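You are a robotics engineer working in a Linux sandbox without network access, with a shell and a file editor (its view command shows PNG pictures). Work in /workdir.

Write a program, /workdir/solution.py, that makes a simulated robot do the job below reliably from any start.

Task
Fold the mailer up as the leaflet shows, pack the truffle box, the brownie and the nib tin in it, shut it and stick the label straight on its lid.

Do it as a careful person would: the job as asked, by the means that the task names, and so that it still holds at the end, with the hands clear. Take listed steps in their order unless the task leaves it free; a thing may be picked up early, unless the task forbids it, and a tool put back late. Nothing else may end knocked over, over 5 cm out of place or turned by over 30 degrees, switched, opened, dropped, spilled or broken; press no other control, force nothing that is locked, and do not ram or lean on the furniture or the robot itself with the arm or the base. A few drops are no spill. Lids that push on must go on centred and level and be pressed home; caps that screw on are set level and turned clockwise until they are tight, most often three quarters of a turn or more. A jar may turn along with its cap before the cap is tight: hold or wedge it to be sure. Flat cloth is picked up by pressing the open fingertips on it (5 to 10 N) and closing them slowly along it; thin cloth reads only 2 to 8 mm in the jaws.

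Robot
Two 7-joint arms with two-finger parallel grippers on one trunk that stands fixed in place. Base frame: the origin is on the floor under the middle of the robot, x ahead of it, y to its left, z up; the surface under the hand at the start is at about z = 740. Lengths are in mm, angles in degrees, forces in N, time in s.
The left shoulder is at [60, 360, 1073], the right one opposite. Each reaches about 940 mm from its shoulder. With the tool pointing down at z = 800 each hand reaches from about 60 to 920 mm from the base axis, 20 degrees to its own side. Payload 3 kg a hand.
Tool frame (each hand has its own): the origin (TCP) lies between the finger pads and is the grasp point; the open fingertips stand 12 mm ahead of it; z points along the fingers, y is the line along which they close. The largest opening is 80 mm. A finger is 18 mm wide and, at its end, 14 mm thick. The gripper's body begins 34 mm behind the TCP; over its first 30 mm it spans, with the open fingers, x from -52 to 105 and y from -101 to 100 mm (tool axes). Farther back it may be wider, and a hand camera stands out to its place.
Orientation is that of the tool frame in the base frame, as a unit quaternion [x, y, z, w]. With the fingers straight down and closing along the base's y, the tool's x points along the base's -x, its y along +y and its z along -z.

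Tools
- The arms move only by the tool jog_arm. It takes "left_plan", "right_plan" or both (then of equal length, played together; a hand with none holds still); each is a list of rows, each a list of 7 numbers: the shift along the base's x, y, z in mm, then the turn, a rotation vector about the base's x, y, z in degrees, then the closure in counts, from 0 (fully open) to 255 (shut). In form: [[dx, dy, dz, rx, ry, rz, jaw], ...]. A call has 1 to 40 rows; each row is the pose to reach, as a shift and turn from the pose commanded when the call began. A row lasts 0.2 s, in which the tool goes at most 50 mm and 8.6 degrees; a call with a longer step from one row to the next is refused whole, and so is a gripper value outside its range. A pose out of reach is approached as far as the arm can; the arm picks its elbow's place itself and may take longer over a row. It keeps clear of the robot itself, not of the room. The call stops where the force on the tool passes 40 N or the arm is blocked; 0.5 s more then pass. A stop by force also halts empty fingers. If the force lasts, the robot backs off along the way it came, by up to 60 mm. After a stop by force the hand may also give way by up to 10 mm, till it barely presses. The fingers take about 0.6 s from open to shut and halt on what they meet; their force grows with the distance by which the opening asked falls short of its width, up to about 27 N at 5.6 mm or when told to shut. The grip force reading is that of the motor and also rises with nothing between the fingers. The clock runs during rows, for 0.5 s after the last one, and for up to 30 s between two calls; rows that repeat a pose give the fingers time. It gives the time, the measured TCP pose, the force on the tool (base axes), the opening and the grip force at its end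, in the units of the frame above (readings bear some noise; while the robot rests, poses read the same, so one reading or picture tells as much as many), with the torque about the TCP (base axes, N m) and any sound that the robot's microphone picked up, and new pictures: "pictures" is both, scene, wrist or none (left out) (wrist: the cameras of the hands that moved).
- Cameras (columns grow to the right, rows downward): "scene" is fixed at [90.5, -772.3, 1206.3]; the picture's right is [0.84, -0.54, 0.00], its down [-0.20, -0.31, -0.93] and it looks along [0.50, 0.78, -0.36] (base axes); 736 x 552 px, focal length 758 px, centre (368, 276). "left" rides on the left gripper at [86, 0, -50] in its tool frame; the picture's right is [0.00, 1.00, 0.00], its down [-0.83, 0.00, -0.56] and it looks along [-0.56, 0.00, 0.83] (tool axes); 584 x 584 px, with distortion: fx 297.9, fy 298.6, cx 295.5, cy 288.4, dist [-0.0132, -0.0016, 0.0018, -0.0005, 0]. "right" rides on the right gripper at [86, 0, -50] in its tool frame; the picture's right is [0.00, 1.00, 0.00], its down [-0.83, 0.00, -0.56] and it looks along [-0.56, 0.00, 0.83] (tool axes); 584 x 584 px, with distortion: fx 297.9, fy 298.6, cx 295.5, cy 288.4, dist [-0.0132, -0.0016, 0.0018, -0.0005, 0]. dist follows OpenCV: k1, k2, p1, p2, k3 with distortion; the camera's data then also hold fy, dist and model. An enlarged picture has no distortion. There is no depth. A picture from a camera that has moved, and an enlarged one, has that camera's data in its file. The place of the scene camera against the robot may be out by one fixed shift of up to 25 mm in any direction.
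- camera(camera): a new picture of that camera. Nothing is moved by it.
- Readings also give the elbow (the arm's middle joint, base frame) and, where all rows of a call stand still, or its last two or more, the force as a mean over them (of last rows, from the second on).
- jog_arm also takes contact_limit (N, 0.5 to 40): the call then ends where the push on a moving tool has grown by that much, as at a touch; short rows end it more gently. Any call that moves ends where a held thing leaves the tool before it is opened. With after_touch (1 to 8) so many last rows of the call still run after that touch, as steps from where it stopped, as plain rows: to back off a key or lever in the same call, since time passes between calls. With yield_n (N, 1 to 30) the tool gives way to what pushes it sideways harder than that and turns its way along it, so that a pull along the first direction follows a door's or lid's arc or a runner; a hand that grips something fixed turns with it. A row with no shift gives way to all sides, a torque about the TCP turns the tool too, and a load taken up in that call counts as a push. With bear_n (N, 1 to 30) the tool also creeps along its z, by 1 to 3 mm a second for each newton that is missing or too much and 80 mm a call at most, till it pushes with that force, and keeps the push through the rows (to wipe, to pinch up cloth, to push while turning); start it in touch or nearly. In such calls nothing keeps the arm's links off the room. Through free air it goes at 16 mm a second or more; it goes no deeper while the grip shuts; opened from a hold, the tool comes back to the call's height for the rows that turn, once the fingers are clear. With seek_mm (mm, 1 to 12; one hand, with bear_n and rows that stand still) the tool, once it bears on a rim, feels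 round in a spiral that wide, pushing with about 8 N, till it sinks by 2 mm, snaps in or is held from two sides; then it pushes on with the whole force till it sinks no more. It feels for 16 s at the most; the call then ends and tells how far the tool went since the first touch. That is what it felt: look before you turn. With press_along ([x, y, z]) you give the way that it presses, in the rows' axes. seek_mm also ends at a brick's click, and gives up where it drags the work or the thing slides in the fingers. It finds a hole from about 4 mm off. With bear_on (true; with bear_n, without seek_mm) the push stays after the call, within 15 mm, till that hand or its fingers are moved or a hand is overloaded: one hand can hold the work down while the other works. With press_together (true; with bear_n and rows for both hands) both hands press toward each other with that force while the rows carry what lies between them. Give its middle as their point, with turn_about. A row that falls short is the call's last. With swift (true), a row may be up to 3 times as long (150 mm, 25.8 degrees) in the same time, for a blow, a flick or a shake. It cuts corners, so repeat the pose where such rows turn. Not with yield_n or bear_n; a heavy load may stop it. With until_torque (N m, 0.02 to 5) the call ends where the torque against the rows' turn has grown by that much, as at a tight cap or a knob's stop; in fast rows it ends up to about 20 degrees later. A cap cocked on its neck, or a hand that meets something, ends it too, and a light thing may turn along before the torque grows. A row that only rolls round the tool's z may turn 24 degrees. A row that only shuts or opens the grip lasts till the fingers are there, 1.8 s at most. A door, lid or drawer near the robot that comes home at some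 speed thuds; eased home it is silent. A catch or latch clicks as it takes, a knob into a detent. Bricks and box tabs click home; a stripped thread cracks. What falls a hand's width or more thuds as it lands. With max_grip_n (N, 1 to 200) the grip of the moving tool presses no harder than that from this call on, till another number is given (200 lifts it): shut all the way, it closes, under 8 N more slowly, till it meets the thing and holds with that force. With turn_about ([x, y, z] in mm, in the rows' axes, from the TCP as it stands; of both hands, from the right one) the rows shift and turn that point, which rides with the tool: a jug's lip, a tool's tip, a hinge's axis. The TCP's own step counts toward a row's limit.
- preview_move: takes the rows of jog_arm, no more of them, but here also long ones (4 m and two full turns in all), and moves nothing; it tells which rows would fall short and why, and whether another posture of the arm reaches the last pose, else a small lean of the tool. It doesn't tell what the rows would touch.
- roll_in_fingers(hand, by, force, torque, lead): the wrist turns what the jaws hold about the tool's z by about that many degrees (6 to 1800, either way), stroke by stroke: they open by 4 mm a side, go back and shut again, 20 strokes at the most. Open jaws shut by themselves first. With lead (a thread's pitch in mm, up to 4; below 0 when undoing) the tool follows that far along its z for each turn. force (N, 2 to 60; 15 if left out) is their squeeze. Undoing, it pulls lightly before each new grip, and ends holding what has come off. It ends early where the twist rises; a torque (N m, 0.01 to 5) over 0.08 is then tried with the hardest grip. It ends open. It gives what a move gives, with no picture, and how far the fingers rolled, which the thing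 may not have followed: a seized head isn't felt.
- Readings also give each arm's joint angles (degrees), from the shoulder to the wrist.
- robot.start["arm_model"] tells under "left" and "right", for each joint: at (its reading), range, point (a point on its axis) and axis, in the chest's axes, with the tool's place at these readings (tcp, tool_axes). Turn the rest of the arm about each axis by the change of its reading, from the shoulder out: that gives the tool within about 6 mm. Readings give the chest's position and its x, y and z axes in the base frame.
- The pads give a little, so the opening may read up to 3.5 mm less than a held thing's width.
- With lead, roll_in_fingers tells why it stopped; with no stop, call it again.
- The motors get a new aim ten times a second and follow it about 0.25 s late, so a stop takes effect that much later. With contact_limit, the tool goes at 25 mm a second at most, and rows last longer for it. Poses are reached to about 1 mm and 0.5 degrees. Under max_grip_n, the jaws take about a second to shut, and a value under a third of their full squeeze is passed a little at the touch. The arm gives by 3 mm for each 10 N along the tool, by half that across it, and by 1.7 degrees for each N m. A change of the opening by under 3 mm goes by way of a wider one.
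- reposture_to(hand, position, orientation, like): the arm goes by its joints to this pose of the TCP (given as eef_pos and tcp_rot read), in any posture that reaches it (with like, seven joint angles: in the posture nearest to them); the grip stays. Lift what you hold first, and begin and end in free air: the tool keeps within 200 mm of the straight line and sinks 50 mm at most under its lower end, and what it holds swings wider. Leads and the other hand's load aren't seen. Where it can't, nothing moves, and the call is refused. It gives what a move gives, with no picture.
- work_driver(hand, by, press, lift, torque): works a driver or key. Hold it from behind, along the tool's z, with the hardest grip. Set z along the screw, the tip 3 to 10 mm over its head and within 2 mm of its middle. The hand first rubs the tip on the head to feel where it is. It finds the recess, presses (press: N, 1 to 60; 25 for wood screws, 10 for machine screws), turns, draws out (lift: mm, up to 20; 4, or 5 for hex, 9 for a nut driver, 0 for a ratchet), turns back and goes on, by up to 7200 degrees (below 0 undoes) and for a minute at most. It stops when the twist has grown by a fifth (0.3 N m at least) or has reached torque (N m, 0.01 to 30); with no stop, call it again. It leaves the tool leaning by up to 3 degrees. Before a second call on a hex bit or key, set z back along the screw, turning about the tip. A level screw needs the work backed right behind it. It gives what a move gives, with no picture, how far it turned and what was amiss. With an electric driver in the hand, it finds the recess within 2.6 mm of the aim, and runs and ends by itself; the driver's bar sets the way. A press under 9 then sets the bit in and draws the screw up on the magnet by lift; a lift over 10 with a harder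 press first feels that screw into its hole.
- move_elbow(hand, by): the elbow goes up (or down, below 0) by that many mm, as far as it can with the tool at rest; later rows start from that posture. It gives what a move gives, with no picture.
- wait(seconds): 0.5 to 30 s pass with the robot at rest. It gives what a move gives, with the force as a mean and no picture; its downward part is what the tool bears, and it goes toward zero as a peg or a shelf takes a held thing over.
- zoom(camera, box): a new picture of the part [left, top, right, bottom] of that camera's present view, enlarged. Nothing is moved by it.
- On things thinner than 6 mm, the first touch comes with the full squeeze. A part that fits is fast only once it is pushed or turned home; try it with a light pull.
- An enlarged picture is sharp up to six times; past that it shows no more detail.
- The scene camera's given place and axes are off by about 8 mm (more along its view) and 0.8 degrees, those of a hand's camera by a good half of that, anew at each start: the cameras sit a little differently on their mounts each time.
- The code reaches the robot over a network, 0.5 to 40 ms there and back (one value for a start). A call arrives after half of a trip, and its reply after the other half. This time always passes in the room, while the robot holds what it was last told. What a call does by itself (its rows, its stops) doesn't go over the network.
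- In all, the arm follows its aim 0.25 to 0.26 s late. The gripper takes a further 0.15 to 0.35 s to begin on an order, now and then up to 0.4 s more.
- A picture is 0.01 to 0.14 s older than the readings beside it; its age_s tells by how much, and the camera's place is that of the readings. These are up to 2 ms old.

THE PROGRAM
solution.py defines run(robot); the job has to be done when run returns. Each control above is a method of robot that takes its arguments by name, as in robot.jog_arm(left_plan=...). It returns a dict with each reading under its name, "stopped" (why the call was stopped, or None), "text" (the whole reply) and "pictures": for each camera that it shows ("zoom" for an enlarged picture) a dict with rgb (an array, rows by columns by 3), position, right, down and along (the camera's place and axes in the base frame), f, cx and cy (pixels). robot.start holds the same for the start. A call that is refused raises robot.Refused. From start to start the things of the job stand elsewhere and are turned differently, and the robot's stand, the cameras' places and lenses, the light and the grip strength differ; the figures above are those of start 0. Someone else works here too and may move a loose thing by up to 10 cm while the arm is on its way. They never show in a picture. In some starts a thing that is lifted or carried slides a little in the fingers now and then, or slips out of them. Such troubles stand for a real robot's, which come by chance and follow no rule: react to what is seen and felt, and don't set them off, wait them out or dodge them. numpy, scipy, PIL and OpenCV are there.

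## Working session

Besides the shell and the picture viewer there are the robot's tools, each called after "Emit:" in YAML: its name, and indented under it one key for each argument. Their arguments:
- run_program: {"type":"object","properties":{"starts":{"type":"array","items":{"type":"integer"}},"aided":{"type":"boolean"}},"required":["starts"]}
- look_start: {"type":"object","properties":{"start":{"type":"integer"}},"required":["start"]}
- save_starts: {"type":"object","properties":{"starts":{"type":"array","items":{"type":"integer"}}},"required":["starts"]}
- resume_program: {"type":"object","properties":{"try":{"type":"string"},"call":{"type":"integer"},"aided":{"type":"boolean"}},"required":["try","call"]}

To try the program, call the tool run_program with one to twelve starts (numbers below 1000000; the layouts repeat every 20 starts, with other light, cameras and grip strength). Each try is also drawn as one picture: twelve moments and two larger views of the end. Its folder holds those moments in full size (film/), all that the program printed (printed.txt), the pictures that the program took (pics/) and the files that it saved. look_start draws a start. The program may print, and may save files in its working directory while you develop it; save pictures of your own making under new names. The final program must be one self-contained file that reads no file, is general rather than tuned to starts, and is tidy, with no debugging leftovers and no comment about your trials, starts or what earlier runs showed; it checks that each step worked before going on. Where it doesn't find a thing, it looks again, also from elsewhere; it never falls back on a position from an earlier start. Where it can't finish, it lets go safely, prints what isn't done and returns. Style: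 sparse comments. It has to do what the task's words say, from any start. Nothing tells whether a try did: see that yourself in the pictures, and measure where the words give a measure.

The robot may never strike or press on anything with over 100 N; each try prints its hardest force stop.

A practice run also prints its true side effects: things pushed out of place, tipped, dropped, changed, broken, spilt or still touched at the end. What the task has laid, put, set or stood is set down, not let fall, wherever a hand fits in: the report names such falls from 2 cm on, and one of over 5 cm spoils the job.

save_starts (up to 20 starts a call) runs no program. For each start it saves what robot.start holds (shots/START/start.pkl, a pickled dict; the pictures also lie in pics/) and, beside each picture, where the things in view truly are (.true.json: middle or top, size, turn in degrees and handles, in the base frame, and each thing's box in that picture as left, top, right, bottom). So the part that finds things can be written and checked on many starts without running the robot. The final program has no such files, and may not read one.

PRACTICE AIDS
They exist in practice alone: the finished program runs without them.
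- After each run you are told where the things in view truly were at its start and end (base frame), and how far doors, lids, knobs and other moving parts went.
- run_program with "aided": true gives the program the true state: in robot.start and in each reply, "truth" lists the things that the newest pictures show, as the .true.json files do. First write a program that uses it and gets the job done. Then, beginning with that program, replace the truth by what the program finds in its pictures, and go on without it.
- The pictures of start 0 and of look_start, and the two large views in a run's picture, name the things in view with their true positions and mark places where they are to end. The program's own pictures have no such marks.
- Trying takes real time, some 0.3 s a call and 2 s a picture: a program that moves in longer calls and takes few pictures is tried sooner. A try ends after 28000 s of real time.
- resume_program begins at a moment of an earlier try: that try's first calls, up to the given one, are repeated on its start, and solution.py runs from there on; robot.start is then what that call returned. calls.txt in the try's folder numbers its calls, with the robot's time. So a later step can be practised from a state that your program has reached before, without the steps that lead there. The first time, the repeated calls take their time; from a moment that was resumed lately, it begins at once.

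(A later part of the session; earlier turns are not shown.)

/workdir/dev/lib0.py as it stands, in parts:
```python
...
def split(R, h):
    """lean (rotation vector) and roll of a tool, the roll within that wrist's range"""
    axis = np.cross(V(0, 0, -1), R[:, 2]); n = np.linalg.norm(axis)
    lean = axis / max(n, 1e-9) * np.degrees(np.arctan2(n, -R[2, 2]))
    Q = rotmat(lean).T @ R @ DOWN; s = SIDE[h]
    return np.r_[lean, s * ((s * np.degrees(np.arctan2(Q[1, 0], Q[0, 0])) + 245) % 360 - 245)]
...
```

```bash
cd /workdir; s=99; echo "=== $s"; cut -c1-230 runs/040_start$s/log.txt | sed -n '/walls done/,$p'; for s in 19 39 59 79; do echo "=== $s"; grep -n '!!' runs/040_start$s/log.txt | cut -c1-150; cut -c1-200 runs/040_start$s/log.txt | sed -n '/ over t=1[5-9]\| over t=2/,$p' | head -48; done
```

```text
=== 99
=== walls done 79
     [82] pinched t=122.2 r e=[0.1 0.1 1.4] F=[ 1.2 -1.1  3. ] w=2.7 el=-223 bWal=78.1 fWal=89.7 [511   6 742  -6   0]
      [480 -42 742   0   0]
     [85] press t=126.6 r e=[0.  0.  4.6] F=[ 0.1 -0.7 11. ] w=2.7 el=-250
      lfEar=145.4
      lfEar=172
      lfEar=91.5
      bWal=86.5 lbEar=141.6
      bWal=88.4 lbEar=172
      bWal=81.3 lbEar=92.2
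      fWal=83.7 rInnWal=2 rOutWal=2.4 rWalTop=2.4 [480 -44 765   0   9]
flap [  0. 192.  50.]
      bWal=78.8 fWal=89.3 lInnWal=6.2 lOutWal=12.4 lWalTop=7 [480 -43 743   0   1]
     [105] press t=161.3 r e=[0.  0.  4.8] F=[-0.6  1.1 11.4] w=2.7 el=-250
     [106] up t=163.2 l e=[ 0.5 -0.  -1.1] F=[-0.7  0.9  0.6] w=0.0 el=326 hold=11 lOutWal=77.9
      lInnWal=1.4 lWalTop=1.3
     vertical lInnWal=7.6 lOutWal=82.1 lWalTop=12 [481 -44 741   0   0]
     [112] over t=174.9 l e=[ 2.3 -0.5  0.2] F=[0.4 1.5 3.7] w=47.5 el=283 hold=12 lbEar=96 lfEar=93.4 lInnWal=22.9 lOutWal=90.5 lWalTop=67
     [113] down t=176.8 l e=[0.3 0.1 0.7] F=[ 0.4 -1.8  1.5] w=48.2 el=271 hold=12 lbEar=89 lfEar=91.5 lInnWal=75 lOutWal=88 lWalTop=67.3
     [114] squeezed 34.3 g=40.7 t=179.6 l e=[ 0.9 -0.8 -1. ] F=[-0.9 -3.1  1.2] w=9.0 el=275 hold=10 bWal=81 lInnWal=118.2 lOutWal=90.3 lWalTop=61.5
     [116] g200 34.2 g=40.8 t=182.8 l e=[0.  0.  9.4] F=[-6.6  4.7 22.3] w=9.0 el=274 hold=11
  !![117] stopped in row 3 (left hand): the force on the tool passed its limit at 40 N (the readings are 
     [117] g4 32.7 g=6.0 t=183.8 l e=[0. 0. 0.] F=[-0.5 -0.8  0.2] w=9.3 el=277 lInnWal=117.1 lWalTop=62.6
     [119] home 31.8 g=0.2 t=186.5 l e=[0.  0.  9.9] F=[-6.4  1.9 23.5] w=15.4 el=274 lInnWal=105.1 lWalTop=68.9
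     [120] squeezed 35.4 g=42.0 t=188.6 l e=[-0.6  1.   1.1] F=[ 0.2 -4.   0.2] w=8.9 el=277 lInnWal=115.5 lWalTop=64.3 [481 -42 742   0   0]
     [122] g8 31.9 g=9.7 t=191.8 l e=[ 0.   0.  10.2] F=[-5.4 -0.5 24.3] w=9.1 el=276 lfEar=89.6 lInnWal=111.1 lWalTop=68.9
     [123] g4 31.6 g=4.7 t=193.5 l e=[0.  0.  9.9] F=[-4.8  0.2 23.6] w=9.1 el=276 lInnWal=108.2 lWalTop=71.9
     [124] g2 30.8 g=4.9 t=195.7 l e=[0.  0.  9.1] F=[-4.3  0.  21.6] w=9.5 el=271 bWal=83.1 lInnWal=100.2 lWalTop=79.7
  ~~[125] heard: click, click
  !![125] short left [476.   52.  761.7] [-0.2 -0.4  9.3] [ 0.  -0.5 -0.1] [-0.3  0.2 -0.6] [16.7, 30.0, 16.8, 131.3, -24.4, 21.2, 54.1]
     [126] home 30.1 g=0.1 t=199.5 l e=[0.  0.  9.4] F=[-7.2  0.9 22.3] w=15.5 el=271 lbEar=91 lInnWal=96 lWalTop=83.4 [482 -44 741   0   0]
      lWalTop=83.7
=== left done 130
     [134] pinched t=212.7 l e=[-0.5 -0.3 -0.8] F=[ 0.6 -0.1 -0.4] w=2.7 el=286 lInnWal=95.7
      [480  12 742   0   0]
     [137] press t=217.0 l e=[0.  0.  7.4] F=[-4.   1.6 17.7] w=2.7 el=325
      rfEar=151.8
      rfEar=172
      rfEar=91.7
      bWal=86.2 rbEar=140.3
      bWal=88.4 rbEar=172
      rbEar=91.7
      [480  16 764   0  10]
flap [   0. -189.   59.]
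      rInnWal=6.5 rOutWal=13.1 rWalTop=7.3 [480  13 748   0   0]
     [157] press t=251.9 l e=[0. 0. 5.] F=[-3.4  2.6 11.8] w=2.7 el=326 [480  14 742   0   0]
  !![158] short right [ 460.  -113.7  855.6] [  4.1 -14.4   3.5] [-0.7  0.1 -0.9] [  4.5 -31.3   6.1] [35.6, 10.8, -14.1, 144.4, 85.9, 42.7, 37.1]
     [158] up t=253.8 r e=[  4.1 -14.4   3.5] F=[  4.5 -31.3   6.1] w=0.0 el=-293 hold=17 fWal=91.3 Lid=9.5 rLidWin=4.3 rOutWal=63 [484  21 748   2   4]
      bWal=83.2 rInnWal=1.3 rOutWal=31 rWalTop=1.3 [481  14 743   0   1]
     vertical lWalTop=83.4 rInnWal=14 rOutWal=79.7 rWalTop=14
     [164] over t=265.4 r e=[0.9 0.8 1.1] F=[-0.4  0.1  1.6] w=48.0 el=-236 hold=13 rInnWal=21.2 rOutWal=90.2 rWalTop=67.8 [480  15 741   1   0]
     [165] down t=267.3 r e=[-0.3  0.5  0.4] F=[0.8 1.3 2. ] w=48.0 el=-215 hold=8 rbEar=89.7 rInnWal=51.8 rWalTop=88.5
     [166] squeezed 37.4 g=42.2 t=270.1 r e=[0.9 0.7 2.1] F=[-1.4 -1.1  1.8] w=9.1 el=-219 hold=14 rfEar=89.8 rInnWal=110.8 rWalTop=69.2
     [168] g200 37.3 g=42.2 t=273.3 r e=[0.  0.  9.7] F=[-7.3 -5.8 23.1] w=9.2 el=-221 hold=10
  ~~[169] heard: click, click
     [169] g4 30.5 g=6.8 t=275.0 r e=[0.  0.  9.5] F=[-3.3 -5.6 22.6] w=9.4 el=-219 hold=11 rInnWal=98.6 rWalTop=81.8
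  !![170] short right [476.6 -80.3 761. ] [0.  0.5 9.8] [ 0.  -0.5  0.3] [0.  0.8 0.4] [43.4, 27.3, -7.8, 135.1, 10.6, 17.8, 26.1]
     [171] home 29.7 g=0.0 t=278.0 r e=[ 0.   0.  10.5] F=[-7.8 -1.9 25. ] w=15.4 el=-216 hold=3 rInnWal=91.8 rWalTop=88.6
      rWalTop=87.5 [480  13 742   0   0]
=== right done 175
brownie 20.6
     [186] set t=299.8 l e=[-0.4  0.8  0.2] F=[ 0.5  1.1 -0.1] w=20.5 el=273 [488  22 741  -6   0]
brownie [ 2.7  3.3 12. ]
truffle box 39.2
     [196] set t=317.6 l e=[ 0.2  1.  -1. ] F=[-0.2  0.3 -1.2] w=39.1 el=301 lInnWal=94.6 lWalTop=84.7 [503  35 741 -15   0]
truffle box [ 3.7 51.7 21. ]
      [504  38 741 -15   0]
nib tin 44.7
     [206] set t=334.5 l e=[-0.1  1.3 -0.4] F=[-0.3  0.4 -0.3] w=44.7 el=265 [508  37 741 -18   0]
nib tin [  1.5 -46.8  14. ]
      [506  30 741 -18   0]
=== packed 208
  elbow left [310.3, 483.4, 1245.3] [318.6, 441.3, 1258.2] [-0.2  0.9 -1.1]
     [215] rim [ -5.4 -94.5  63.7] t=350.2 r e=[0.  0.  6.7] F=[-2.2 -1.  16. ] w=55.7 el=-220
      lLidWin=133.3
      lLidWin=172 rWalTop=87.8 [504  31 742 -16   0]
      lLidWin=94.1
     [225] rim [-6.2 94.9 63.8] t=365.8 l e=[0.  0.  6.2] F=[-1.2  2.2 14.8] w=55.8 el=423 hold=15 rWalTop=88.2
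      rInnWal=91.2 rLidWin=133
      rLidWin=172 [502  32 741 -18   0]
      rLidWin=93.4
=== wings done 231
     [234] l42 t=385.8 r e=[-0.5  0.2  0.4] F=[-0.2  0.5 -0.5] w=30.3 el=-247 hold=15 bWal=91.3 Lid=39.6 rWalTop=87.9 TucFla=3.7
     [235] l90 t=387.5 r e=[ 0.4 -0.3  0.2] F=[-0.6  1.2  0.4] w=30.6 el=-190 hold=15 Lid=87.9
     [237] t60 t=389.3 r e=[-2.6  0.2  1.1] F=[-5.5  0.1  4.3] w=30.2 el=-184 hold=14 lWalTop=85 TucFla=27.8 [508  32 741 -16   0]
     [238] raised t=391.4 r e=[-1.4 -0.9  1.7] F=[0.1 0.5 0.9] w=30.6 el=-203 hold=15 Lid=73 TucFla=13.2
     [241] entered t=393.3 r e=[ 0.6 -0.5  3.1] F=[ 1.9 -1.4  5.5] w=30.3 el=-189 hold=15 Lid=87.8 TucFla=10.6
     let go Lid=64.3
     [245] down t=400.4 r e=[0.9 0.2 0.9] F=[-0.2  0.6  1. ] w=30.6 el=-186 hold=15 Lid=86.4
     [247] lid [-37.2 -24.5  77.7] t=403.1 r e=[0.  0.  4.6] F=[-2.2 -3.  11. ] w=30.6 el=-189 hold=14
     free Lid=54.6
=== shut 252
FAIL lid
=== 19
42:  !![106] short left [477.1  52.5 762.6] [0.  0.1 9.7] [-0.1 -0.5 -0.1] [-0.3 -0.2  2.6] [18.3, 29.5, 15.3, 131.4, -22.0, 20.9, 52.2]
48:  !![113] short left [477.   52.4 761.7] [ 0.   0.2 10.1] [ 0.3 -0.5 -0.2] [-0.8  0.1  3.2] [18.9, 29.6, 14.8, 131.3, -21.9, 21.1, 52.2]
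66:  !![146] short right [ 461.  -118.7  855.6] [  3.1 -13.8   2.8] [-0.5 -0.2 -0.7] [  2.6 -28.5   4.8] [38.4, 11.0, -17.6, 144.5, 86.0, 43.8, 36.3]
     [100] over t=162.8 l e=[-0.4  0.8  1.2] F=[1.3 2.2 2.3] w=47.8 el=283 hold=12 lbEar=96 lInnWal=23.1 lOutWal=90.5 lWalTop=65.5
     [101] down t=164.7 l e=[0.  0.6 0.9] F=[-0.7 -0.1  2.4] w=48.4 el=265 hold=10 lbEar=91.4 lInnWal=78.5 lWalTop=64.7
     [102] squeezed 35.0 g=38.6 t=167.5 l e=[ 0.1 -0.3 -0.3] F=[-0.9 -2.4  0.1] w=8.6 el=271 hold=10 bWal=80.9 lfEar=89.9 lInnWal=119.7 lWalTop=59.8
     [104] g5 32.4 g=5.9 t=170.7 l e=[ 0.   0.  10.9] F=[-6.7  3.7 26. ] w=9.4 el=267 hold=10 lInnWal=116.3 lWalTop=63.2
     [105] g3 32.0 g=4.1 t=172.4 l e=[0.  0.  9.4] F=[-6.5  2.8 22.3] w=9.6 el=268 hold=9 lInnWal=112.4 lWalTop=67.1
  !![106] short left [477.1  52.5 762.6] [0.  0.1 9.7] [-0.1 -0.5 -0.1] [-0.3 -0.2  2.6] [18.3, 29.5, 15.3, 131.4, -22.0, 20.9, 52.2]
     [107] home 31.8 g=0.1 t=175.8 l e=[ 0.   0.  10.2] F=[-9.7  3.5 24.3] w=15.3 el=269 hold=9 lInnWal=105.3 lWalTop=69.6
     [108] squeezed 34.9 g=37.9 t=177.9 l e=[-0.3 -0.2  0.6] F=[-1.9 -2.4  1.1] w=8.9 el=270 hold=8 lInnWal=116.7 lWalTop=63.1
     [110] g200 34.8 g=37.9 t=181.1 l e=[0.  0.  9.1] F=[-6.2  1.2 21.6] w=8.9 el=273 hold=10 lWalTop=62.8
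     [111] g6 31.8 g=7.5 t=182.8 l e=[ 0.   0.  10.8] F=[-7.7  4.4 25.6] w=9.3 el=269 hold=8 lInnWal=111.4 lWalTop=68.6
     [112] g3 31.3 g=5.9 t=184.6 l e=[0.  0.  9.6] F=[-4.3  1.8 22.8] w=9.9 el=268 hold=9 lInnWal=104.2 lWalTop=75.5
  !![113] short left [477.   52.4 761.7] [ 0.   0.2 10.1] [ 0.3 -0.5 -0.2] [-0.8  0.1  3.2] [18.9, 29.6, 14.8, 131.3, -21.9, 21.1, 52.2]
  ~~[114] heard: click, click
     [114] home 30.4 g=0.1 t=187.8 l e=[0.  0.  9.8] F=[-8.7  2.3 23.4] w=15.3 el=268 hold=8 bWal=83.2 lInnWal=99.6 lWalTop=80.5
      lWalTop=80.1
=== left done 118
     [122] pinched t=200.6 l e=[ 0.2 -0.1  0.4] F=[ 0.  -0.9  0.9] w=3.1 el=282 lbEar=89.5 lInnWal=99.1
      [481  10 742   0   0]
     [125] press t=204.9 l e=[0.  0.  5.7] F=[-4.   0.3 13.6] w=3.1 el=314 fWal=90.3
      rfEar=149
      rfEar=172
      rfEar=91.4
      bWal=85.7 rbEar=136.5
      bWal=89.1 rbEar=172
      rbEar=90.7
      [482  12 762   0  10]
flap [   2. -190.   59.]
      rInnWal=6.8 rOutWal=12.4 rWalTop=7.6 [481  10 747   0   0]
     [145] press t=239.6 l e=[0.  0.  4.5] F=[-0.9 -1.4 10.6] w=3.1 el=314 [481   9 742   0   0]
  !![146] short right [ 461.  -118.7  855.6] [  3.1 -13.8   2.8] [-0.5 -0.2 -0.7] [  2.6 -28.5   4.8] [38.4, 11.0, -17.6, 144.5, 86.0, 43.8, 36.3]
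     [146] up t=241.5 r e=[  3.1 -13.8   2.8] F=[  2.6 -28.5   4.8] w=0.1 el=-293 hold=16 Lid=9.8 rLidWin=3.3 rOutWal=63.1 [485  17 748   2   3]
      rInnWal=1.3 rLidWin=1 rOutWal=27.7 rWalTop=1.2 [481  10 742   0   1]
     vertical rInnWal=18.3 rWalTop=6.2
     [152] over t=253.2 r e=[-0.2  1.3 -0.6] F=[0.8 1.1 0. ] w=48.3 el=-234 hold=11 bWal=83.1 [483  11 742   1   0]
     [153] down t=255.1 r e=[-0.6  0.2  0.4] F=[0.8 0.1 0.8] w=48.3 el=-211 hold=12 [481  10 742   0   0]
FAIL right inner wall
=== 39
43:  !![106] short left [477.5  52.4 762.4] [ 0.   0.3 10.5] [ 0.  -0.5 -0.2] [ 0.1 -2.9  0.3] [16.2, 29.8, 17.1, 131.2, -24.2, 21.4, 53.7]
48:  !![112] short left [477.3  53.3 761.4] [-0.3  0.6 10.3] [ 0.  -0.5  0. ] [ 0.  -0.3 -0.2] [16.6, 29.8, 16.7, 131.4, -24.0, 21.2, 53.7]
66:  !![145] short right [ 464.2 -115.   855.6] [  5.  -13.5   3.6] [-0.4 -0.2 -0.8] [  4.8 -28.    5.3] [40.1, 11.9, -19.3, 143.3, 85.3, 44.7, 36.6]
71:  !![152] stopped in row 5 (right hand): the force on the tool passed its limit at 49 N (the readings are
73:  !![153] stopped in row 2 (right hand): the force on the tool passed its limit at 41 N (the readings are
78:  !![158] short right [482.4 -72.3 805.2] [-0.1 -0.5 10.9] [ 0.7 -0.3 -0.1] [-0.4 -1.7  0.7] [51.8, 21.8, -16.0, 134.5, 11.7, 25.1, 25.9]
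80:  !![160] stopped in row 2 (right hand): the force on the tool passed its limit at 40 N (the readings are
84:  !![164] short right [483.8 -70.1 804.8] [ 0.4 -0.4 12.3] [ 0.3 -0.1  0.2] [ 0.8 -0.5  1.7] [51.8, 22.0, -15.9, 133.7, 11.0, 26.1, 26.4]
86:  !![166] stopped in row 2 (right hand): the force on the tool passed its limit at 42 N (the readings are
91:  !![171] short right [486.4 -67.5 791.3] [-0.2  0.  10.7] [ 0.6 -0.3 -0.1] [ 0.5 -0.2  0.4] [50.5, 24.5, -14.3, 132.8, 12.2, 24.2, 25.7]
     [99] over t=162.1 l e=[0.1 0.4 0.6] F=[-1.1  0.2  3.6] w=48.0 el=284 hold=12 lbEar=95.5 lInnWal=25.1 lOutWal=90.4 lWalTop=64.8
     [100] down t=164.0 l e=[ 0.   0.4 -0.5] F=[0.7 0.1 0.6] w=48.0 el=268 hold=11 lbEar=90.5 lInnWal=78
     [101] squeezed 34.6 g=22.2 t=166.7 l e=[-0.2  0.2 -0.7] F=[1.3 3.6 0.4] w=9.0 el=276 hold=10 lInnWal=120.3 lWalTop=59.2
     [103] g200 34.0 g=21.7 t=170.0 l e=[0.  0.  9.5] F=[-7.1  9.7 22.5] w=9.0 el=277 hold=10 lInnWal=119.2 lWalTop=60.4
     [104] g6 32.5 g=7.0 t=171.7 l e=[0.  0.  9.8] F=[-7.   7.5 23.3] w=9.1 el=273 hold=9 bWal=81.7 lInnWal=116.8 lWalTop=62.8
     [105] g3 31.9 g=4.7 t=173.4 l e=[0.  0.  9.5] F=[-6.2  7.4 22.5] w=10.4 el=272 hold=11 lInnWal=110 lWalTop=68.6
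  !![106] short left [477.5  52.4 762.4] [ 0.   0.3 10.5] [ 0.  -0.5 -0.2] [ 0.1 -2.9  0.3] [16.2, 29.8, 17.1, 131.2, -24.2, 21.4, 53.7]
     [107] home 31.8 g=0.3 t=177.4 l e=[0.  0.  9.7] F=[-7.1  0.5 23.1] w=15.3 el=273 hold=10 lInnWal=104.9 lWalTop=69
     [108] squeezed 33.6 g=23.9 t=179.5 l e=[-1.1  1.2 -0.7] F=[-0.7 -2.2 -0.1] w=8.9 el=277 hold=10 lfEar=89.7 lInnWal=115.6 lWalTop=64.2
     [110] g5 31.7 g=5.4 t=182.8 l e=[0. 0. 9.] F=[-5.5  1.3 21.5] w=9.6 el=273 hold=9 lInnWal=109.5 lWalTop=70.5
     [111] g3 31.0 g=3.4 t=184.5 l e=[0.  0.  9.6] F=[-6.   2.5 22.8] w=10.3 el=271 hold=8 lInnWal=101.2 lWalTop=78
  !![112] short left [477.3  53.3 761.4] [-0.3  0.6 10.3] [ 0.  -0.5  0. ] [ 0.  -0.3 -0.2] [16.6, 29.8, 16.7, 131.4, -24.0, 21.2, 53.7]
  ~~[113] heard: click, click
     [113] home 30.5 g=0.0 t=188.2 l e=[ 0.   0.  10.5] F=[-8.5  3.  25.1] w=15.5 el=272 hold=8 lInnWal=99.4 lWalTop=80.5
      lWalTop=80.1
=== left done 117
     [121] pinched t=201.4 l e=[ 0.3 -2.   1.8] F=[ 0.3 -1.1  1.2] w=3.0 el=288 lInnWal=99.1
      [481  11 741   0   0]
     [124] press t=206.6 l e=[0.  0.  7.6] F=[-3.4  0.9 18.2] w=3.0 el=321
      rfEar=153.7
      rfEar=172
      rfEar=91.7
      bWal=85.7 rbEar=140.8 rLidWin=2.7
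      rbEar=172
      bWal=88 rbEar=91.2
      [481  15 762   1   9]
flap [  -0.3 -190.    56. ]
      rInnWal=6.7 rOutWal=12.1 rWalTop=7.5 [482  13 746   1   0]
     [144] press t=242.3 l e=[0.  0.  5.6] F=[-1.5  1.  13.3] w=3.0 el=324 [482  13 742   1   0]
  !![145] short right [ 464.2 -115.   855.6] [  5.  -13.5   3.6] [-0.4 -0.2 -0.8] [  4.8 -28.    5.3] [40.1, 11.9, -19.3, 143.3, 85.3, 44.7, 36.6]
     [145] up t=244.2 r e=[  5.  -13.5   3.6] F=[  4.8 -28.    5.3] w=0.4 el=-288 hold=16 Lid=10.1 rOutWal=62.8 [485  20 748   3   4]
      rInnWal=1.3 rLidWin=0.8 rOutWal=27.8 rWalTop=1.2 [483  14 743   1   1]
     vertical lInnWal=99.4 lWalTop=79.8 rInnWal=54.2 rOutWal=51.2 rWalTop=23.8 [483  15 741   1   0]
     [151] over t=256.2 r e=[-1.6  0.6  0.8] F=[-2.  -1.1  1.4] w=48.6 el=-227 hold=8 Lid=12.8 rInnWal=84.3 rWalTop=21.8 [486  18 741   4   0]
  !![152] stopped in row 5 (right hand): the force on the tool passed its limit at 49 N (the readings are
     [152] down t=257.7 r e=[0. 0. 0.] F=[ 0.5 -1.5  2.7] w=60.8 el=-218 rInnWal=89.2 rOutWal=45.1 rWalTop=27.9
  !![153] stopped in row 2 (right hand): the force on the tool passed its limit at 41 N (the readings are
     [153] squeezed 72.0 g=1.1 t=258.5 r e=[0. 0. 0.] F=[ 0.5 -1.6  4.1] w=34.0 el=-222 rbEar=94.7 rInnWal=88.7 rOutWal=48.8 rWalTop=32.6 [487  22 742   3   0]
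     [155] g200 75.3 g=18.4 t=262.2 r e=[0.  0.  9.5] F=[-5.3 -3.7 22.5] w=0.0 el=-221 rbEar=108 rfEar=109.9 rInnWal=93.7 rOutWal=38.9
     [156] g6 75.5 g=18.1 t=263.9 r e=[0.  0.  9.9] F=[-4.  -4.2 23.6] w=0.0 el=-221 rbEar=111.2 rfEar=114.1
     [157] g3 75.4 g=18.6 t=265.6 r e=[ 0.   0.  10.2] F=[-3.  -2.2 24.4] w=0.0 el=-221 rfEar=116 rInnWal=94.4
  !![158] short right [482.4 -72.3 805.2] [-0.1 -0.5 10.9] [ 0.7 -0.3 -0.1] [-0.4 -1.7  0.7] [51.8, 21.8, -16.0, 134.5, 11.7, 25.1, 25.9]
     [159] home 73.4 g=2.1 t=269.8 r e=[ 0.   0.  10.4] F=[-7.2 -4.5 24.7] w=16.1 el=-220 rbEar=91.7 rfEar=91.7 rInnWal=95.9 rOutWal=41.5 rWalTop=27.7
  !![160] stopped in row 2 (right hand): the force on the tool passed its limit at 40 N (the readings are
     [160] squeezed 74.3 g=1.9 t=270.6 r e=[0. 0. 0.] F=[0.1 0.3 0.8] w=18.9 el=-224 Lid=10.7
     [162] g5 76.0 g=15.1 t=275.0 r e=[ 0.   0.  10.2] F=[-4.5 -2.9 24.3] w=0.0 el=-224 rbEar=104.2 rfEar=104.6 rInnWal=96.8
     [163] g3 75.8 g=15.5 t=276.7 r e=[ 0.  0. 11.] F=[-5.2 -1.9 26.2] w=0.0 el=-224 rbEar=106.3 rfEar=107.5
  !![164] short right [483.8 -70.1 804.8] [ 0.4 -0.4 12.3] [ 0.3 -0.1  0.2] [ 0.8 -0.5  1.7] [51.8, 22.0, -15.9, 133.7, 11.0, 26.1, 26.4]
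=== 59
43:  !![107] short left [476.3  52.9 762.4] [-0.4  0.4  9.9] [ 0.1 -0.5 -0.1] [-0.9 -1.1 -0.2] [19.3, 29.3, 14.4, 131.7, -21.1, 20.7, 51.7]
50:  !![114] short left [475.4  55.4 760.4] [ 0.7 -0.1 10.8] [ 0.  -0.5  0. ] [ 0.8 -0.8  2.9] [19.3, 29.3, 14.2, 131.8, -20.8, 20.4, 51.3]
66:  !![147] short right [ 460.  -117.7  855.6] [  3.2 -15.1   1.8] [-0.7 -0.1 -0.9] [  3.8 -30.6   6. ] [38.2, 11.0, -17.3, 144.7, 86.2, 43.5, 36.3]
76:  !![160] short right [475.8 -82.7 748.2] [ 0.   0.3 10.4] [0.2 0.2 0.2] [0.4 1.9 2.3] [44.5, 29.2, -8.6, 134.4, 15.2, 17.3, 22.2]
82:  !![167] short right [472.7 -84.7 748.8] [-0.2 -0.3 10.7] [ 0.1  0.  -0.1] [-0.7  0.6  0.3] [44.7, 28.7, -8.7, 135.3, 14.9, 16.8, 22.8]
87:  !![173] short right [472.5 -84.4 749.3] [-0.3 -0.4 10.3] [ 0.   0.1 -0.1] [-1.8 -0.1 -0.5] [44.6, 28.7, -8.6, 135.3, 14.6, 16.9, 23.1]
     [100] over t=161.4 l e=[ 0.9 -0.1  0.7] F=[-0.8  1.2  4.1] w=48.2 el=284 hold=10 lbEar=95.3 lInnWal=23.9 lOutWal=90.5 lWalTop=65.4
     [101] down t=163.4 l e=[ 0.3 -1.1 -0.1] F=[ 0.1 -0.9 -0.1] w=48.0 el=263 hold=9 lbEar=89 lInnWal=75.5 lOutWal=88 lWalTop=67.4
     [102] squeezed 34.5 g=39.5 t=166.1 l e=[ 0.3 -1.2 -0.8] F=[0.6 1.1 0.2] w=8.6 el=268 hold=12 lfEar=89.8 lInnWal=118.3 lOutWal=90.3 lWalTop=61.4
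     [104] g8 32.2 g=9.9 t=169.3 l e=[0.  0.  9.5] F=[-7.4  5.9 22.5] w=8.9 el=266 hold=11 bWal=81.9 lInnWal=115.5 lWalTop=64.3
     [105] g4 31.8 g=6.5 t=171.0 l e=[0.  0.  9.1] F=[-4.6  4.9 21.7] w=9.8 el=266 hold=10 lInnWal=110.8 lWalTop=68.9
     [106] g2 31.4 g=4.6 t=172.7 l e=[0. 0. 9.] F=[-4.3  4.2 21.5] w=9.9 el=266 hold=10 lInnWal=106.2 lWalTop=72.9
  !![107] short left [476.3  52.9 762.4] [-0.4  0.4  9.9] [ 0.1 -0.5 -0.1] [-0.9 -1.1 -0.2] [19.3, 29.3, 14.4, 131.7, -21.1, 20.7, 51.7]
     [108] home 31.5 g=0.0 t=176.5 l e=[ 0.   0.  10.2] F=[-8.4  2.9 24.3] w=15.3 el=266 hold=10 lbEar=91.5 lInnWal=104.7 lWalTop=69.9
     [109] squeezed 34.6 g=42.0 t=178.6 l e=[-0.3  0.6  0.3] F=[-0.7 -4.2 -0.3] w=9.3 el=272 hold=12 lbEar=89.6 lInnWal=112.3 lWalTop=67.6 [481 -40 742   0   0]
     [111] g200 34.4 g=41.7 t=181.8 l e=[0.  0.  9.7] F=[-5.8  0.3 23.2] w=9.3 el=268 hold=9
     [112] g6 31.3 g=5.8 t=183.5 l e=[ 0.   0.  10.7] F=[-7.3  0.8 25.5] w=9.3 el=262 hold=10 lInnWal=107 lWalTop=73.2
  ~~[113] heard: click, click
     [113] g3 30.7 g=4.5 t=185.2 l e=[ 0.   0.  10.3] F=[-7.3  1.8 24.5] w=9.4 el=265 hold=7 lInnWal=99.9 lWalTop=80.2
  !![114] short left [475.4  55.4 760.4] [ 0.7 -0.1 10.8] [ 0.  -0.5  0. ] [ 0.8 -0.8  2.9] [19.3, 29.3, 14.2, 131.8, -20.8, 20.4, 51.3]
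     [115] home 30.2 g=0.1 t=188.4 l e=[0.  0.  9.2] F=[-5.7  1.2 21.9] w=15.4 el=268 hold=9 lInnWal=95.8 lWalTop=83.7
=== left done 119
     [123] pinched t=202.1 l e=[0.1 0.6 0.7] F=[-0.4 -0.5  0.6] w=2.6 el=279 lInnWal=95.4
      [480  10 742   0   0]
     [126] press t=206.4 l e=[0.  0.  4.1] F=[-1.6 -0.9  9.8] w=2.6 el=314
      rfEar=148.8
      rfEar=172
      rfEar=91.7 rOutWal=0.4
      bWal=85.9 rbEar=135.3
      rbEar=172 rLidWin=0.8
      bWal=89.1 rbEar=91.6
      [479  11 760   0  10]
flap [   0. -192.   55.]
      rInnWal=7 rOutWal=12.2 rWalTop=7.8 [480  10 744   0   0]
     [146] press t=241.8 l e=[0.  0.  6.3] F=[-2.7  0.3 14.9] w=2.7 el=310 [480  10 742   0   0]
  !![147] short right [ 460.  -117.7  855.6] [  3.2 -15.1   1.8] [-0.7 -0.1 -0.9] [  3.8 -30.6   6. ] [38.2, 11.0, -17.3, 144.7, 86.2, 43.5, 36.3]
     [147] up t=243.8 r e=[  3.2 -15.1   1.8] F=[  3.8 -30.6   6. ] w=0.0 el=-296 hold=20 fWal=91.3 rLidWin=3.2 rOutWal=62.3 [483  17 747   2   3]
      Lid=10.1 rInnWal=1.3 rLidWin=1.1 rOutWal=27.4 rWalTop=1.2 [480  10 742   0   1]
     vertical rInnWal=20.6 rWalTop=6.2
     [153] over t=255.6 r e=[-0.1 -0.5 -0.4] F=[-0.2  0.9 -0.7] w=48.0 el=-231 hold=10 bWal=83.2 [482  11 742   1   0]
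     [154] down t=257.5 r e=[-0.3  0.  -0.3] F=[0.4 0.  0.3] w=48.0 el=-212 hold=10
     [155] squeezed 34.6 g=42.0 t=260.2 r e=[-0.3 -0.1 -0.7] F=[-0.3 -1.1  1.3] w=2.4 el=-217 hold=9 rOutWal=24.6
     [157] g8 19.1 g=9.9 t=263.5 r e=[0.  0.  6.5] F=[-1.6 -2.9 15.4] w=2.6 el=-212 hold=14 rOutWal=17.5 [480  10 741   0   0]
     [158] g4 18.4 g=5.5 t=265.2 r e=[0.  0.  9.4] F=[-0.7 -0.6 22.3] w=3.4 el=-211 hold=10
     [159] g2 18.2 g=4.2 t=266.9 r e=[ 0.  0. 10.] F=[-1.7  0.2 23.9] w=3.4 el=-209 hold=11 rOutWal=15.4
  !![160] short right [475.8 -82.7 748.2] [ 0.   0.3 10.4] [0.2 0.2 0.2] [0.4 1.9 2.3] [44.5, 29.2, -8.6, 134.4, 15.2, 17.3, 22.2]
     [161] home 17.0 g=0.1 t=269.9 r e=[0.  0.  9.1] F=[ 0.7 -0.8 21.6] w=15.5 el=-208 hold=10 rOutWal=6.3
     [162] squeezed 32.5 g=42.1 t=272.0 r e=[-2.8 -0.6 -1.8] F=[0.5 0.6 0.3] w=2.5 el=-218 hold=11 rfEar=89.8 rOutWal=17.3
     [164] g200 31.9 g=42.0 t=275.2 r e=[0.  0.  9.2] F=[-4.5 -2.2 22. ] w=2.5 el=-216 hold=10
     [165] g6 19.1 g=5.2 t=276.9 r e=[0.  0.  7.9] F=[-2.9 -0.2 18.9] w=2.8 el=-212 hold=5
     [166] g3 18.9 g=6.2 t=278.6 r e=[ 0.   0.  10.1] F=[-4.  -0.6 24. ] w=2.8 el=-214 hold=9
  !![167] short right [472.7 -84.7 748.8] [-0.2 -0.3 10.7] [ 0.1  0.  -0.1] [-0.7  0.6  0.3] [44.7, 28.7, -8.7, 135.3, 14.9, 16.8, 22.8]
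     [168] home 17.8 g=0.0 t=282.3 r e=[0.  0.  9.1] F=[ 0.1  0.3 21.7] w=14.9 el=-210 hold=4 rfEar=92.1 rOutWal=8.9
     [169] squeezed 32.9 g=41.7 t=284.4 r e=[-3.1 -0.6 -1.4] F=[0.4 1.  0.5] w=2.5 el=-218 hold=11 rfEar=89.9 rOutWal=17.2
=== 79
42:  !![106] short left [474.9  54.6 762. ] [ 0.3  0.2 10.4] [-0.1 -0.6  0. ] [-0.9 -1.9  1.3] [17.8, 29.3, 15.6, 132.0, -22.8, 20.5, 52.8]
49:  !![113] short left [475.7  56.  761.3] [0.5 0.  9.3] [ 0.1 -0.5 -0.3] [-0.5  0.5  3.2] [18.0, 29.5, 15.3, 131.8, -22.6, 20.7, 52.4]
65:  !![146] short right [ 462.  -115.7  855.6] [  5.7 -13.4   4. ] [-0.4 -0.1 -0.8] [  4.4 -28.7   6.8] [40.5, 11.4, -19.6, 143.9, 86.2, 44.3, 36.7]
70:  !![153] stopped in row 5 (right hand): the force on the tool passed its limit at 46 N (the readings are
72:  !![154] stopped in row 2 (right hand): the force on the tool passed its limit at 52 N (the readings are
76:  !![158] short right [479.4 -71.2 802.2] [ 1.  -1.1 10.6] [ 0.1 -0.7 -0.2] [ 0.2 -8.5 25.5] [51.9, 22.3, -15.8, 134.5, 11.4, 24.9, 27.6]
78:  !![160] stopped in row 2 (right hand): the force on the tool passed its limit at 40 N (the readings are
83:  !![165] short right [481.7 -70.7 806.8] [-0.8  0.2  9.8] [ 0.7 -0.   0. ] [-0.5 -0.4  0.4] [51.3, 21.6, -15.2, 134.5, 11.6, 25.2, 27.0]
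85:  !![167] stopped in row 2 (right hand): the force on the tool passed its limit at 46 N (the readings are
90:  !![172] short right [484.5 -67.4 790.9] [ 0.2  0.1 11.4] [ 0.6 -0.3  0. ] [ 0.3 -0.5  0.8] [50.3, 24.3, -14.0, 133.1, 12.2, 24.0, 26.8]
92:  !![174] stopped in row 2 (right hand): the force on the tool passed its limit at 52 N (the readings are
     [100] over t=164.9 l e=[-0.4 -0.2  1.6] F=[1.2 1.  2.3] w=47.8 el=285 hold=12 lbEar=95.1 lInnWal=22.1 lOutWal=90.5 lWalTop=65.7
     [101] down t=166.9 l e=[-0.7 -0.8  0.5] F=[-0.1 -1.1  1.1] w=48.1 el=270 hold=13 lbEar=89 lInnWal=74.7 lOutWal=88 lWalTop=68
     [102] squeezed 35.6 g=26.8 t=169.6 l e=[-0.8 -0.7  0.3] F=[-0.2 -2.6 -0.2] w=8.8 el=272 hold=11 lfEar=89.7 lInnWal=116.9 lOutWal=90.2 lWalTop=62.8
     [104] g3 32.0 g=4.0 t=172.9 l e=[0.  0.  9.7] F=[-5.2  3.5 23.2] w=9.6 el=269 hold=11 bWal=82.1 lInnWal=112.1 lWalTop=67.5
     [105] g2 31.3 g=3.5 t=175.2 l e=[0.  0.  9.3] F=[-6.9  0.8 22.1] w=10.4 el=271 hold=11 lInnWal=104.4 lWalTop=74.7
  !![106] short left [474.9  54.6 762. ] [ 0.3  0.2 10.4] [-0.1 -0.6  0. ] [-0.9 -1.9  1.3] [17.8, 29.3, 15.6, 132.0, -22.8, 20.5, 52.8]
     [107] home 31.5 g=0.0 t=178.8 l e=[ 0.   0.  10.1] F=[-8.8  3.5 24. ] w=14.4 el=272 hold=10 lInnWal=106.2 lWalTop=69.5
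     [108] squeezed 34.5 g=27.3 t=180.9 l e=[-0.8  0.3  0.2] F=[-1.6 -3.7 -0.4] w=9.3 el=272 hold=12 lInnWal=111.5 lWalTop=68.5 [481 -39 742   0   0]
     [110] g200 34.1 g=26.7 t=184.3 l e=[ 0.   0.  10.2] F=[-8.7  3.6 24.4] w=9.3 el=274 hold=11
     [111] g6 31.3 g=6.4 t=186.0 l e=[ 0.   0.  10.1] F=[-8.1  1.6 24.1] w=9.4 el=272 hold=10 lInnWal=103.6 lWalTop=76.7
  ~~[112] heard: click, click
     [112] g3 30.3 g=3.6 t=187.8 l e=[0. 0. 9.] F=[-5.2  0.2 21.4] w=9.7 el=271 hold=11 lInnWal=97.7 lWalTop=82.7
  !![113] short left [475.7  56.  761.3] [0.5 0.  9.3] [ 0.1 -0.5 -0.3] [-0.5  0.5  3.2] [18.0, 29.5, 15.3, 131.8, -22.6, 20.7, 52.4]
     [114] home 30.1 g=0.0 t=191.1 l e=[0.  0.  9.8] F=[-7.4  2.5 23.4] w=15.3 el=274 hold=9 lbEar=90.9 lInnWal=92.8 lWalTop=86.7
=== left done 118
     [122] pinched t=204.9 l e=[-1.8 -0.4 -0.6] F=[ 0.5  0.3 -0.3] w=2.8 el=282 lInnWal=92.5 [479 -39 742   0   1]
      [479  11 742   0   1]
     [125] press t=209.3 l e=[0.  0.  6.2] F=[-3.9  1.4 14.7] w=2.8 el=316
      rfEar=148.7
      rfEar=172
      rfEar=92.8 rOutWal=0.4
      bWal=85.2 rbEar=137.2 rLidWin=2.8 [481  11 742   1   0]
      rbEar=172
      bWal=87.7 rbEar=92
      [480  15 763   0  10]
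flap [   1. -189.   58.]
      rInnWal=6.8 rOutWal=11.6 rWalTop=7.5 [481  12 747   0   0]
     [145] press t=246.3 l e=[0.  0.  4.5] F=[-0.3 -0.8 10.8] w=2.8 el=316 [482  12 742   0   0]
  !![146] short right [ 462.  -115.7  855.6] [  5.7 -13.4   4. ] [-0.4 -0.1 -0.8] [  4.4 -28.7   6.8] [40.5, 11.4, -19.6, 143.9, 86.2, 44.3, 36.7]
     [146] up t=248.2 r e=[  5.7 -13.4   4. ] F=[  4.4 -28.7   6.8] w=0.2 el=-289 hold=18 rOutWal=62.3 [485  19 748   2   4]
      Lid=9.9 rInnWal=1.2 rLidWin=0.8 rOutWal=27.5 rWalTop=1.2 [482  13 742   0   0]
     vertical rInnWal=55.8 rOutWal=50.5 rWalTop=21.9
     [152] over t=260.2 r e=[ 0.4  0.4 -0.5] F=[-0.4 -1.1  2. ] w=47.9 el=-227 hold=10 Lid=13 rInnWal=89.1 rOutWal=47 [486  18 741   3   0]
  !![153] stopped in row 5 (right hand): the force on the tool passed its limit at 46 N (the readings are
     [153] down t=261.7 r e=[0. 0. 0.] F=[-1.5 -1.3  5.3] w=47.7 el=-222 rInnWal=101.6 rWalTop=19.8
  !![154] stopped in row 2 (right hand): the force on the tool passed its limit at 52 N (the readings are
     [154] squeezed 72.9 g=2.5 t=262.6 r e=[0. 0. 0.] F=[-3.3 -3.5 12.1] w=34.5 el=-224 rbEar=101.5 rfEar=98.9 rInnWal=99.4 rOutWal=50 [488  19 742   3   0]
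     [156] g3 71.7 g=5.2 t=271.4 r e=[0.  0.  9.9] F=[-4.3 -9.2 23.6] w=33.6 el=-221 rbEar=119.5 rfEar=123.6 rInnWal=102.8 rOutWal=47.9
     [157] g2 71.9 g=3.5 t=273.1 r e=[0.  0.  9.7] F=[-3.7 -7.  23. ] w=34.4 el=-221
  !![158] short right [479.4 -71.2 802.2] [ 1.  -1.1 10.6] [ 0.1 -0.7 -0.2] [ 0.2 -8.5 25.5] [51.9, 22.3, -15.8, 134.5, 11.4, 24.9, 27.6]
     [159] home 72.8 g=12.9 t=280.4 r e=[0.  0.  9.7] F=[-1.9 -9.1 23.1] w=19.3 el=-225 rbEar=135.6 rfEar=141.6 rInnWal=102.3
  !![160] stopped in row 2 (right hand): the force on the tool passed its limit at 40 N (the readings are
     [160] squeezed 74.0 g=1.5 t=281.2 r e=[0. 0. 0.] F=[-2.9 -2.   7.5] w=15.3 el=-226 rbEar=110.7 rfEar=113 rInnWal=103.4
     [162] g200 76.0 g=20.7 t=284.8 r e=[0.  0.  9.8] F=[-2.5 -2.6 23.3] w=0.0 el=-224 rbEar=106.5 rfEar=107.3 rInnWal=105.3 rOutWal=42.5
     [163] g6 75.9 g=20.8 t=286.5 r e=[0.  0.  9.5] F=[-2.7 -2.  22.7] w=0.0 el=-224 rfEar=109.6
     [164] g3 75.9 g=20.8 t=288.2 r e=[0.  0.  9.1] F=[-2.2 -1.9 21.7] w=0.0 el=-224 rbEar=110 rfEar=111.8
  !![165] short right [481.7 -70.7 806.8] [-0.8  0.2  9.8] [ 0.7 -0.   0. ] [-0.5 -0.4  0.4] [51.3, 21.6, -15.2, 134.5, 11.6, 25.2, 27.0]
     [166] home 73.4 g=1.1 t=292.0 r e=[ 0.  0. 10.] F=[-7.3 -2.2 23.7] w=15.6 el=-220 rbEar=95.4 rfEar=92.8 rInnWal=108.7 rOutWal=35 rWalTop=17.6
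```

View /workdir/runs/040_start99/film.png

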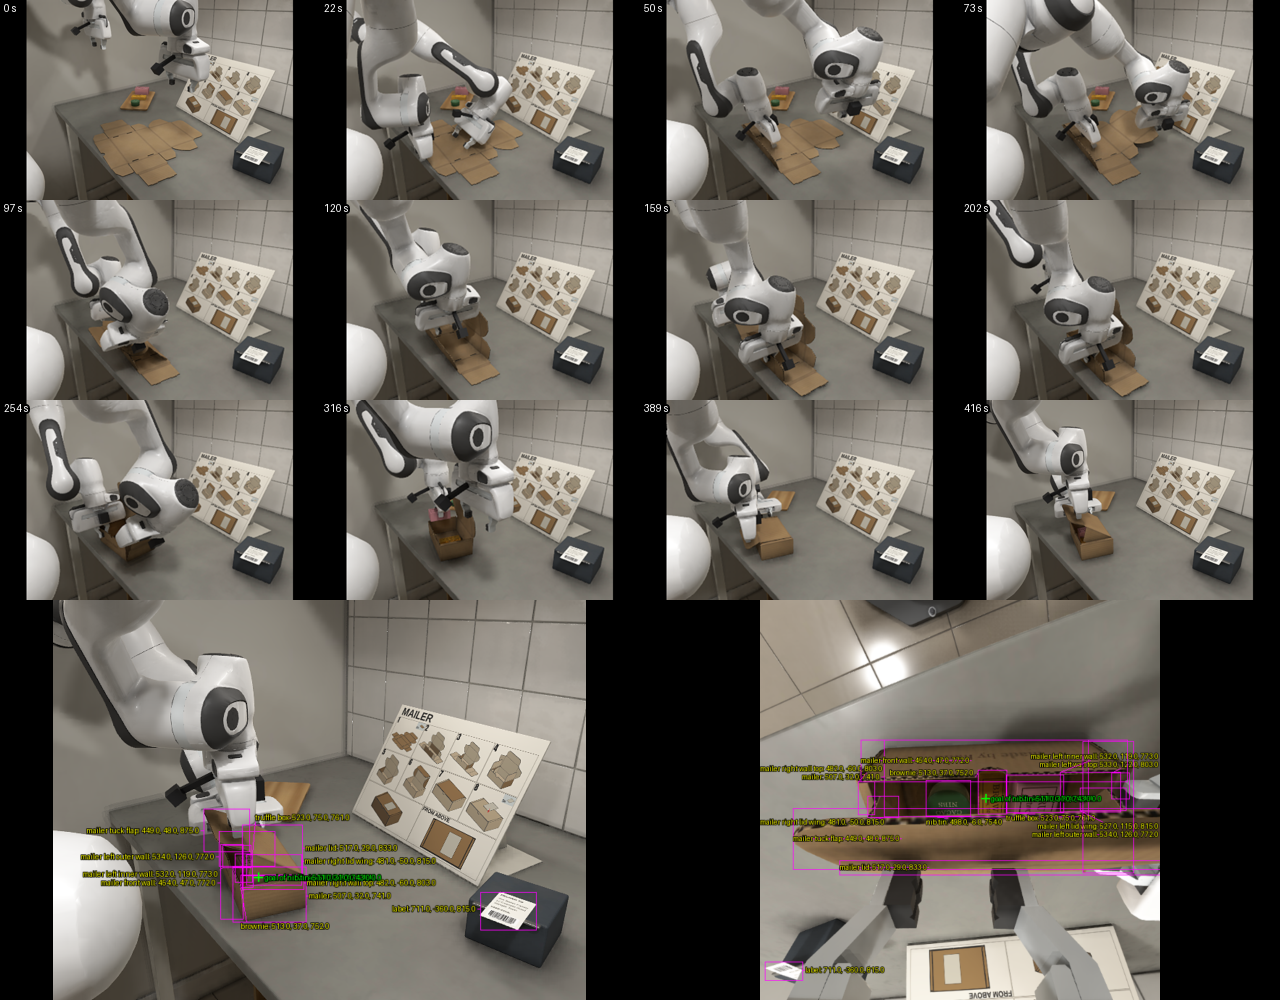

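```bash
cd /workdir; for s in 19 39 59 79 99; do ls -l --time-style=full-iso runs/040_start$s/v*.pkl | awk '{print substr($7,1,8), $9}' | sed -n '1p;$p' | tr '\n' ' '; echo; done; ls runs/040_start99/ | tr '\n' ' '; grep -n "^2[3-5][0-9]\b" runs/040_start99/calls.txt | cut -c1-100 | head -3
python3 - <<'EOF'
import pickle,glob,cv2,numpy as np
fs=sorted(glob.glob('runs/040_start99/v2[3-5]*.pkl'))
ims=[]
for f in fs:
    d=pickle.load(open(f,'rb')); im=d['pic']['rgb'][...,::-1].copy()
    if d['cam']=='scene': im=im[130:480,60:410]
    im=cv2.resize(im,(400,400)); cv2.putText(im,f.split('/')[-1],(5,15),0,.5,(0,255,255),1); ims.append(im)
while len(ims)%4: ims.append(ims[0]*0)
cv2.imwrite('/tmp/a.png',np.vstack([np.hstack(ims[i:i+4]) for i in range(0,len(ims),4)]))
EOF
```

```text
22:08:00 runs/040_start19/v003_left_flat.pkl 22:21:14 runs/040_start19/v155_right_fail.pkl 
22:08:31 runs/040_start39/v003_left_flat.pkl 22:23:13 runs/040_start39/v177_right_fail.pkl 
22:08:01 runs/040_start59/v003_left_flat.pkl 22:23:29 runs/040_start59/v179_right_fail.pkl 
22:08:01 runs/040_start79/v003_left_flat.pkl 22:23:12 runs/040_start79/v178_right_fail.pkl 
22:07:58 runs/040_start99/v003_left_flat.pkl 22:28:04 runs/040_start99/v254_right_fail.pkl 
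calls.txt film film.png log.txt pics printed.txt solution.py v003_left_flat.pkl v004_right_flat.pkl v009_right_edge.pkl v021_right_edge.pkl v031_left_lifted.pkl v037_left_lid.pkl v038_right_lid.pkl v069_left_sidehold.pkl v077_scene_.pkl v081_right_pinch.pkl v086_right_held.pkl v098_left_ears.pkl v099_right_ears.pkl v109_left_flap.pkl v128_left_rolled.pkl v133_left_pinch.pkl v138_left_held.pkl v150_right_ears.pkl v151_left_ears.pkl v161_right_flap.pkl v173_right_rolled.pkl v177_left_box.pkl v178_right_box.pkl v180_left_goods.pkl v185_left_overbox.pkl v190_left_goods.pkl v195_left_overbox.pkl v200_left_goods.pkl v205_left_overbox.pkl v212_right_rim.pkl v222_left_rim.pkl v233_right_close.pkl v236_right_close.pkl v239_right_close.pkl v240_scene_.pkl v242_right_close.pkl v251_right_shut.pkl v252_scene_.pkl v253_left_fail.pkl v254_right_fail.pkl 230:230 375.0 s jog_arm
231:231 377.1 s jog_arm
232:232 383.2 s jog_arm
```

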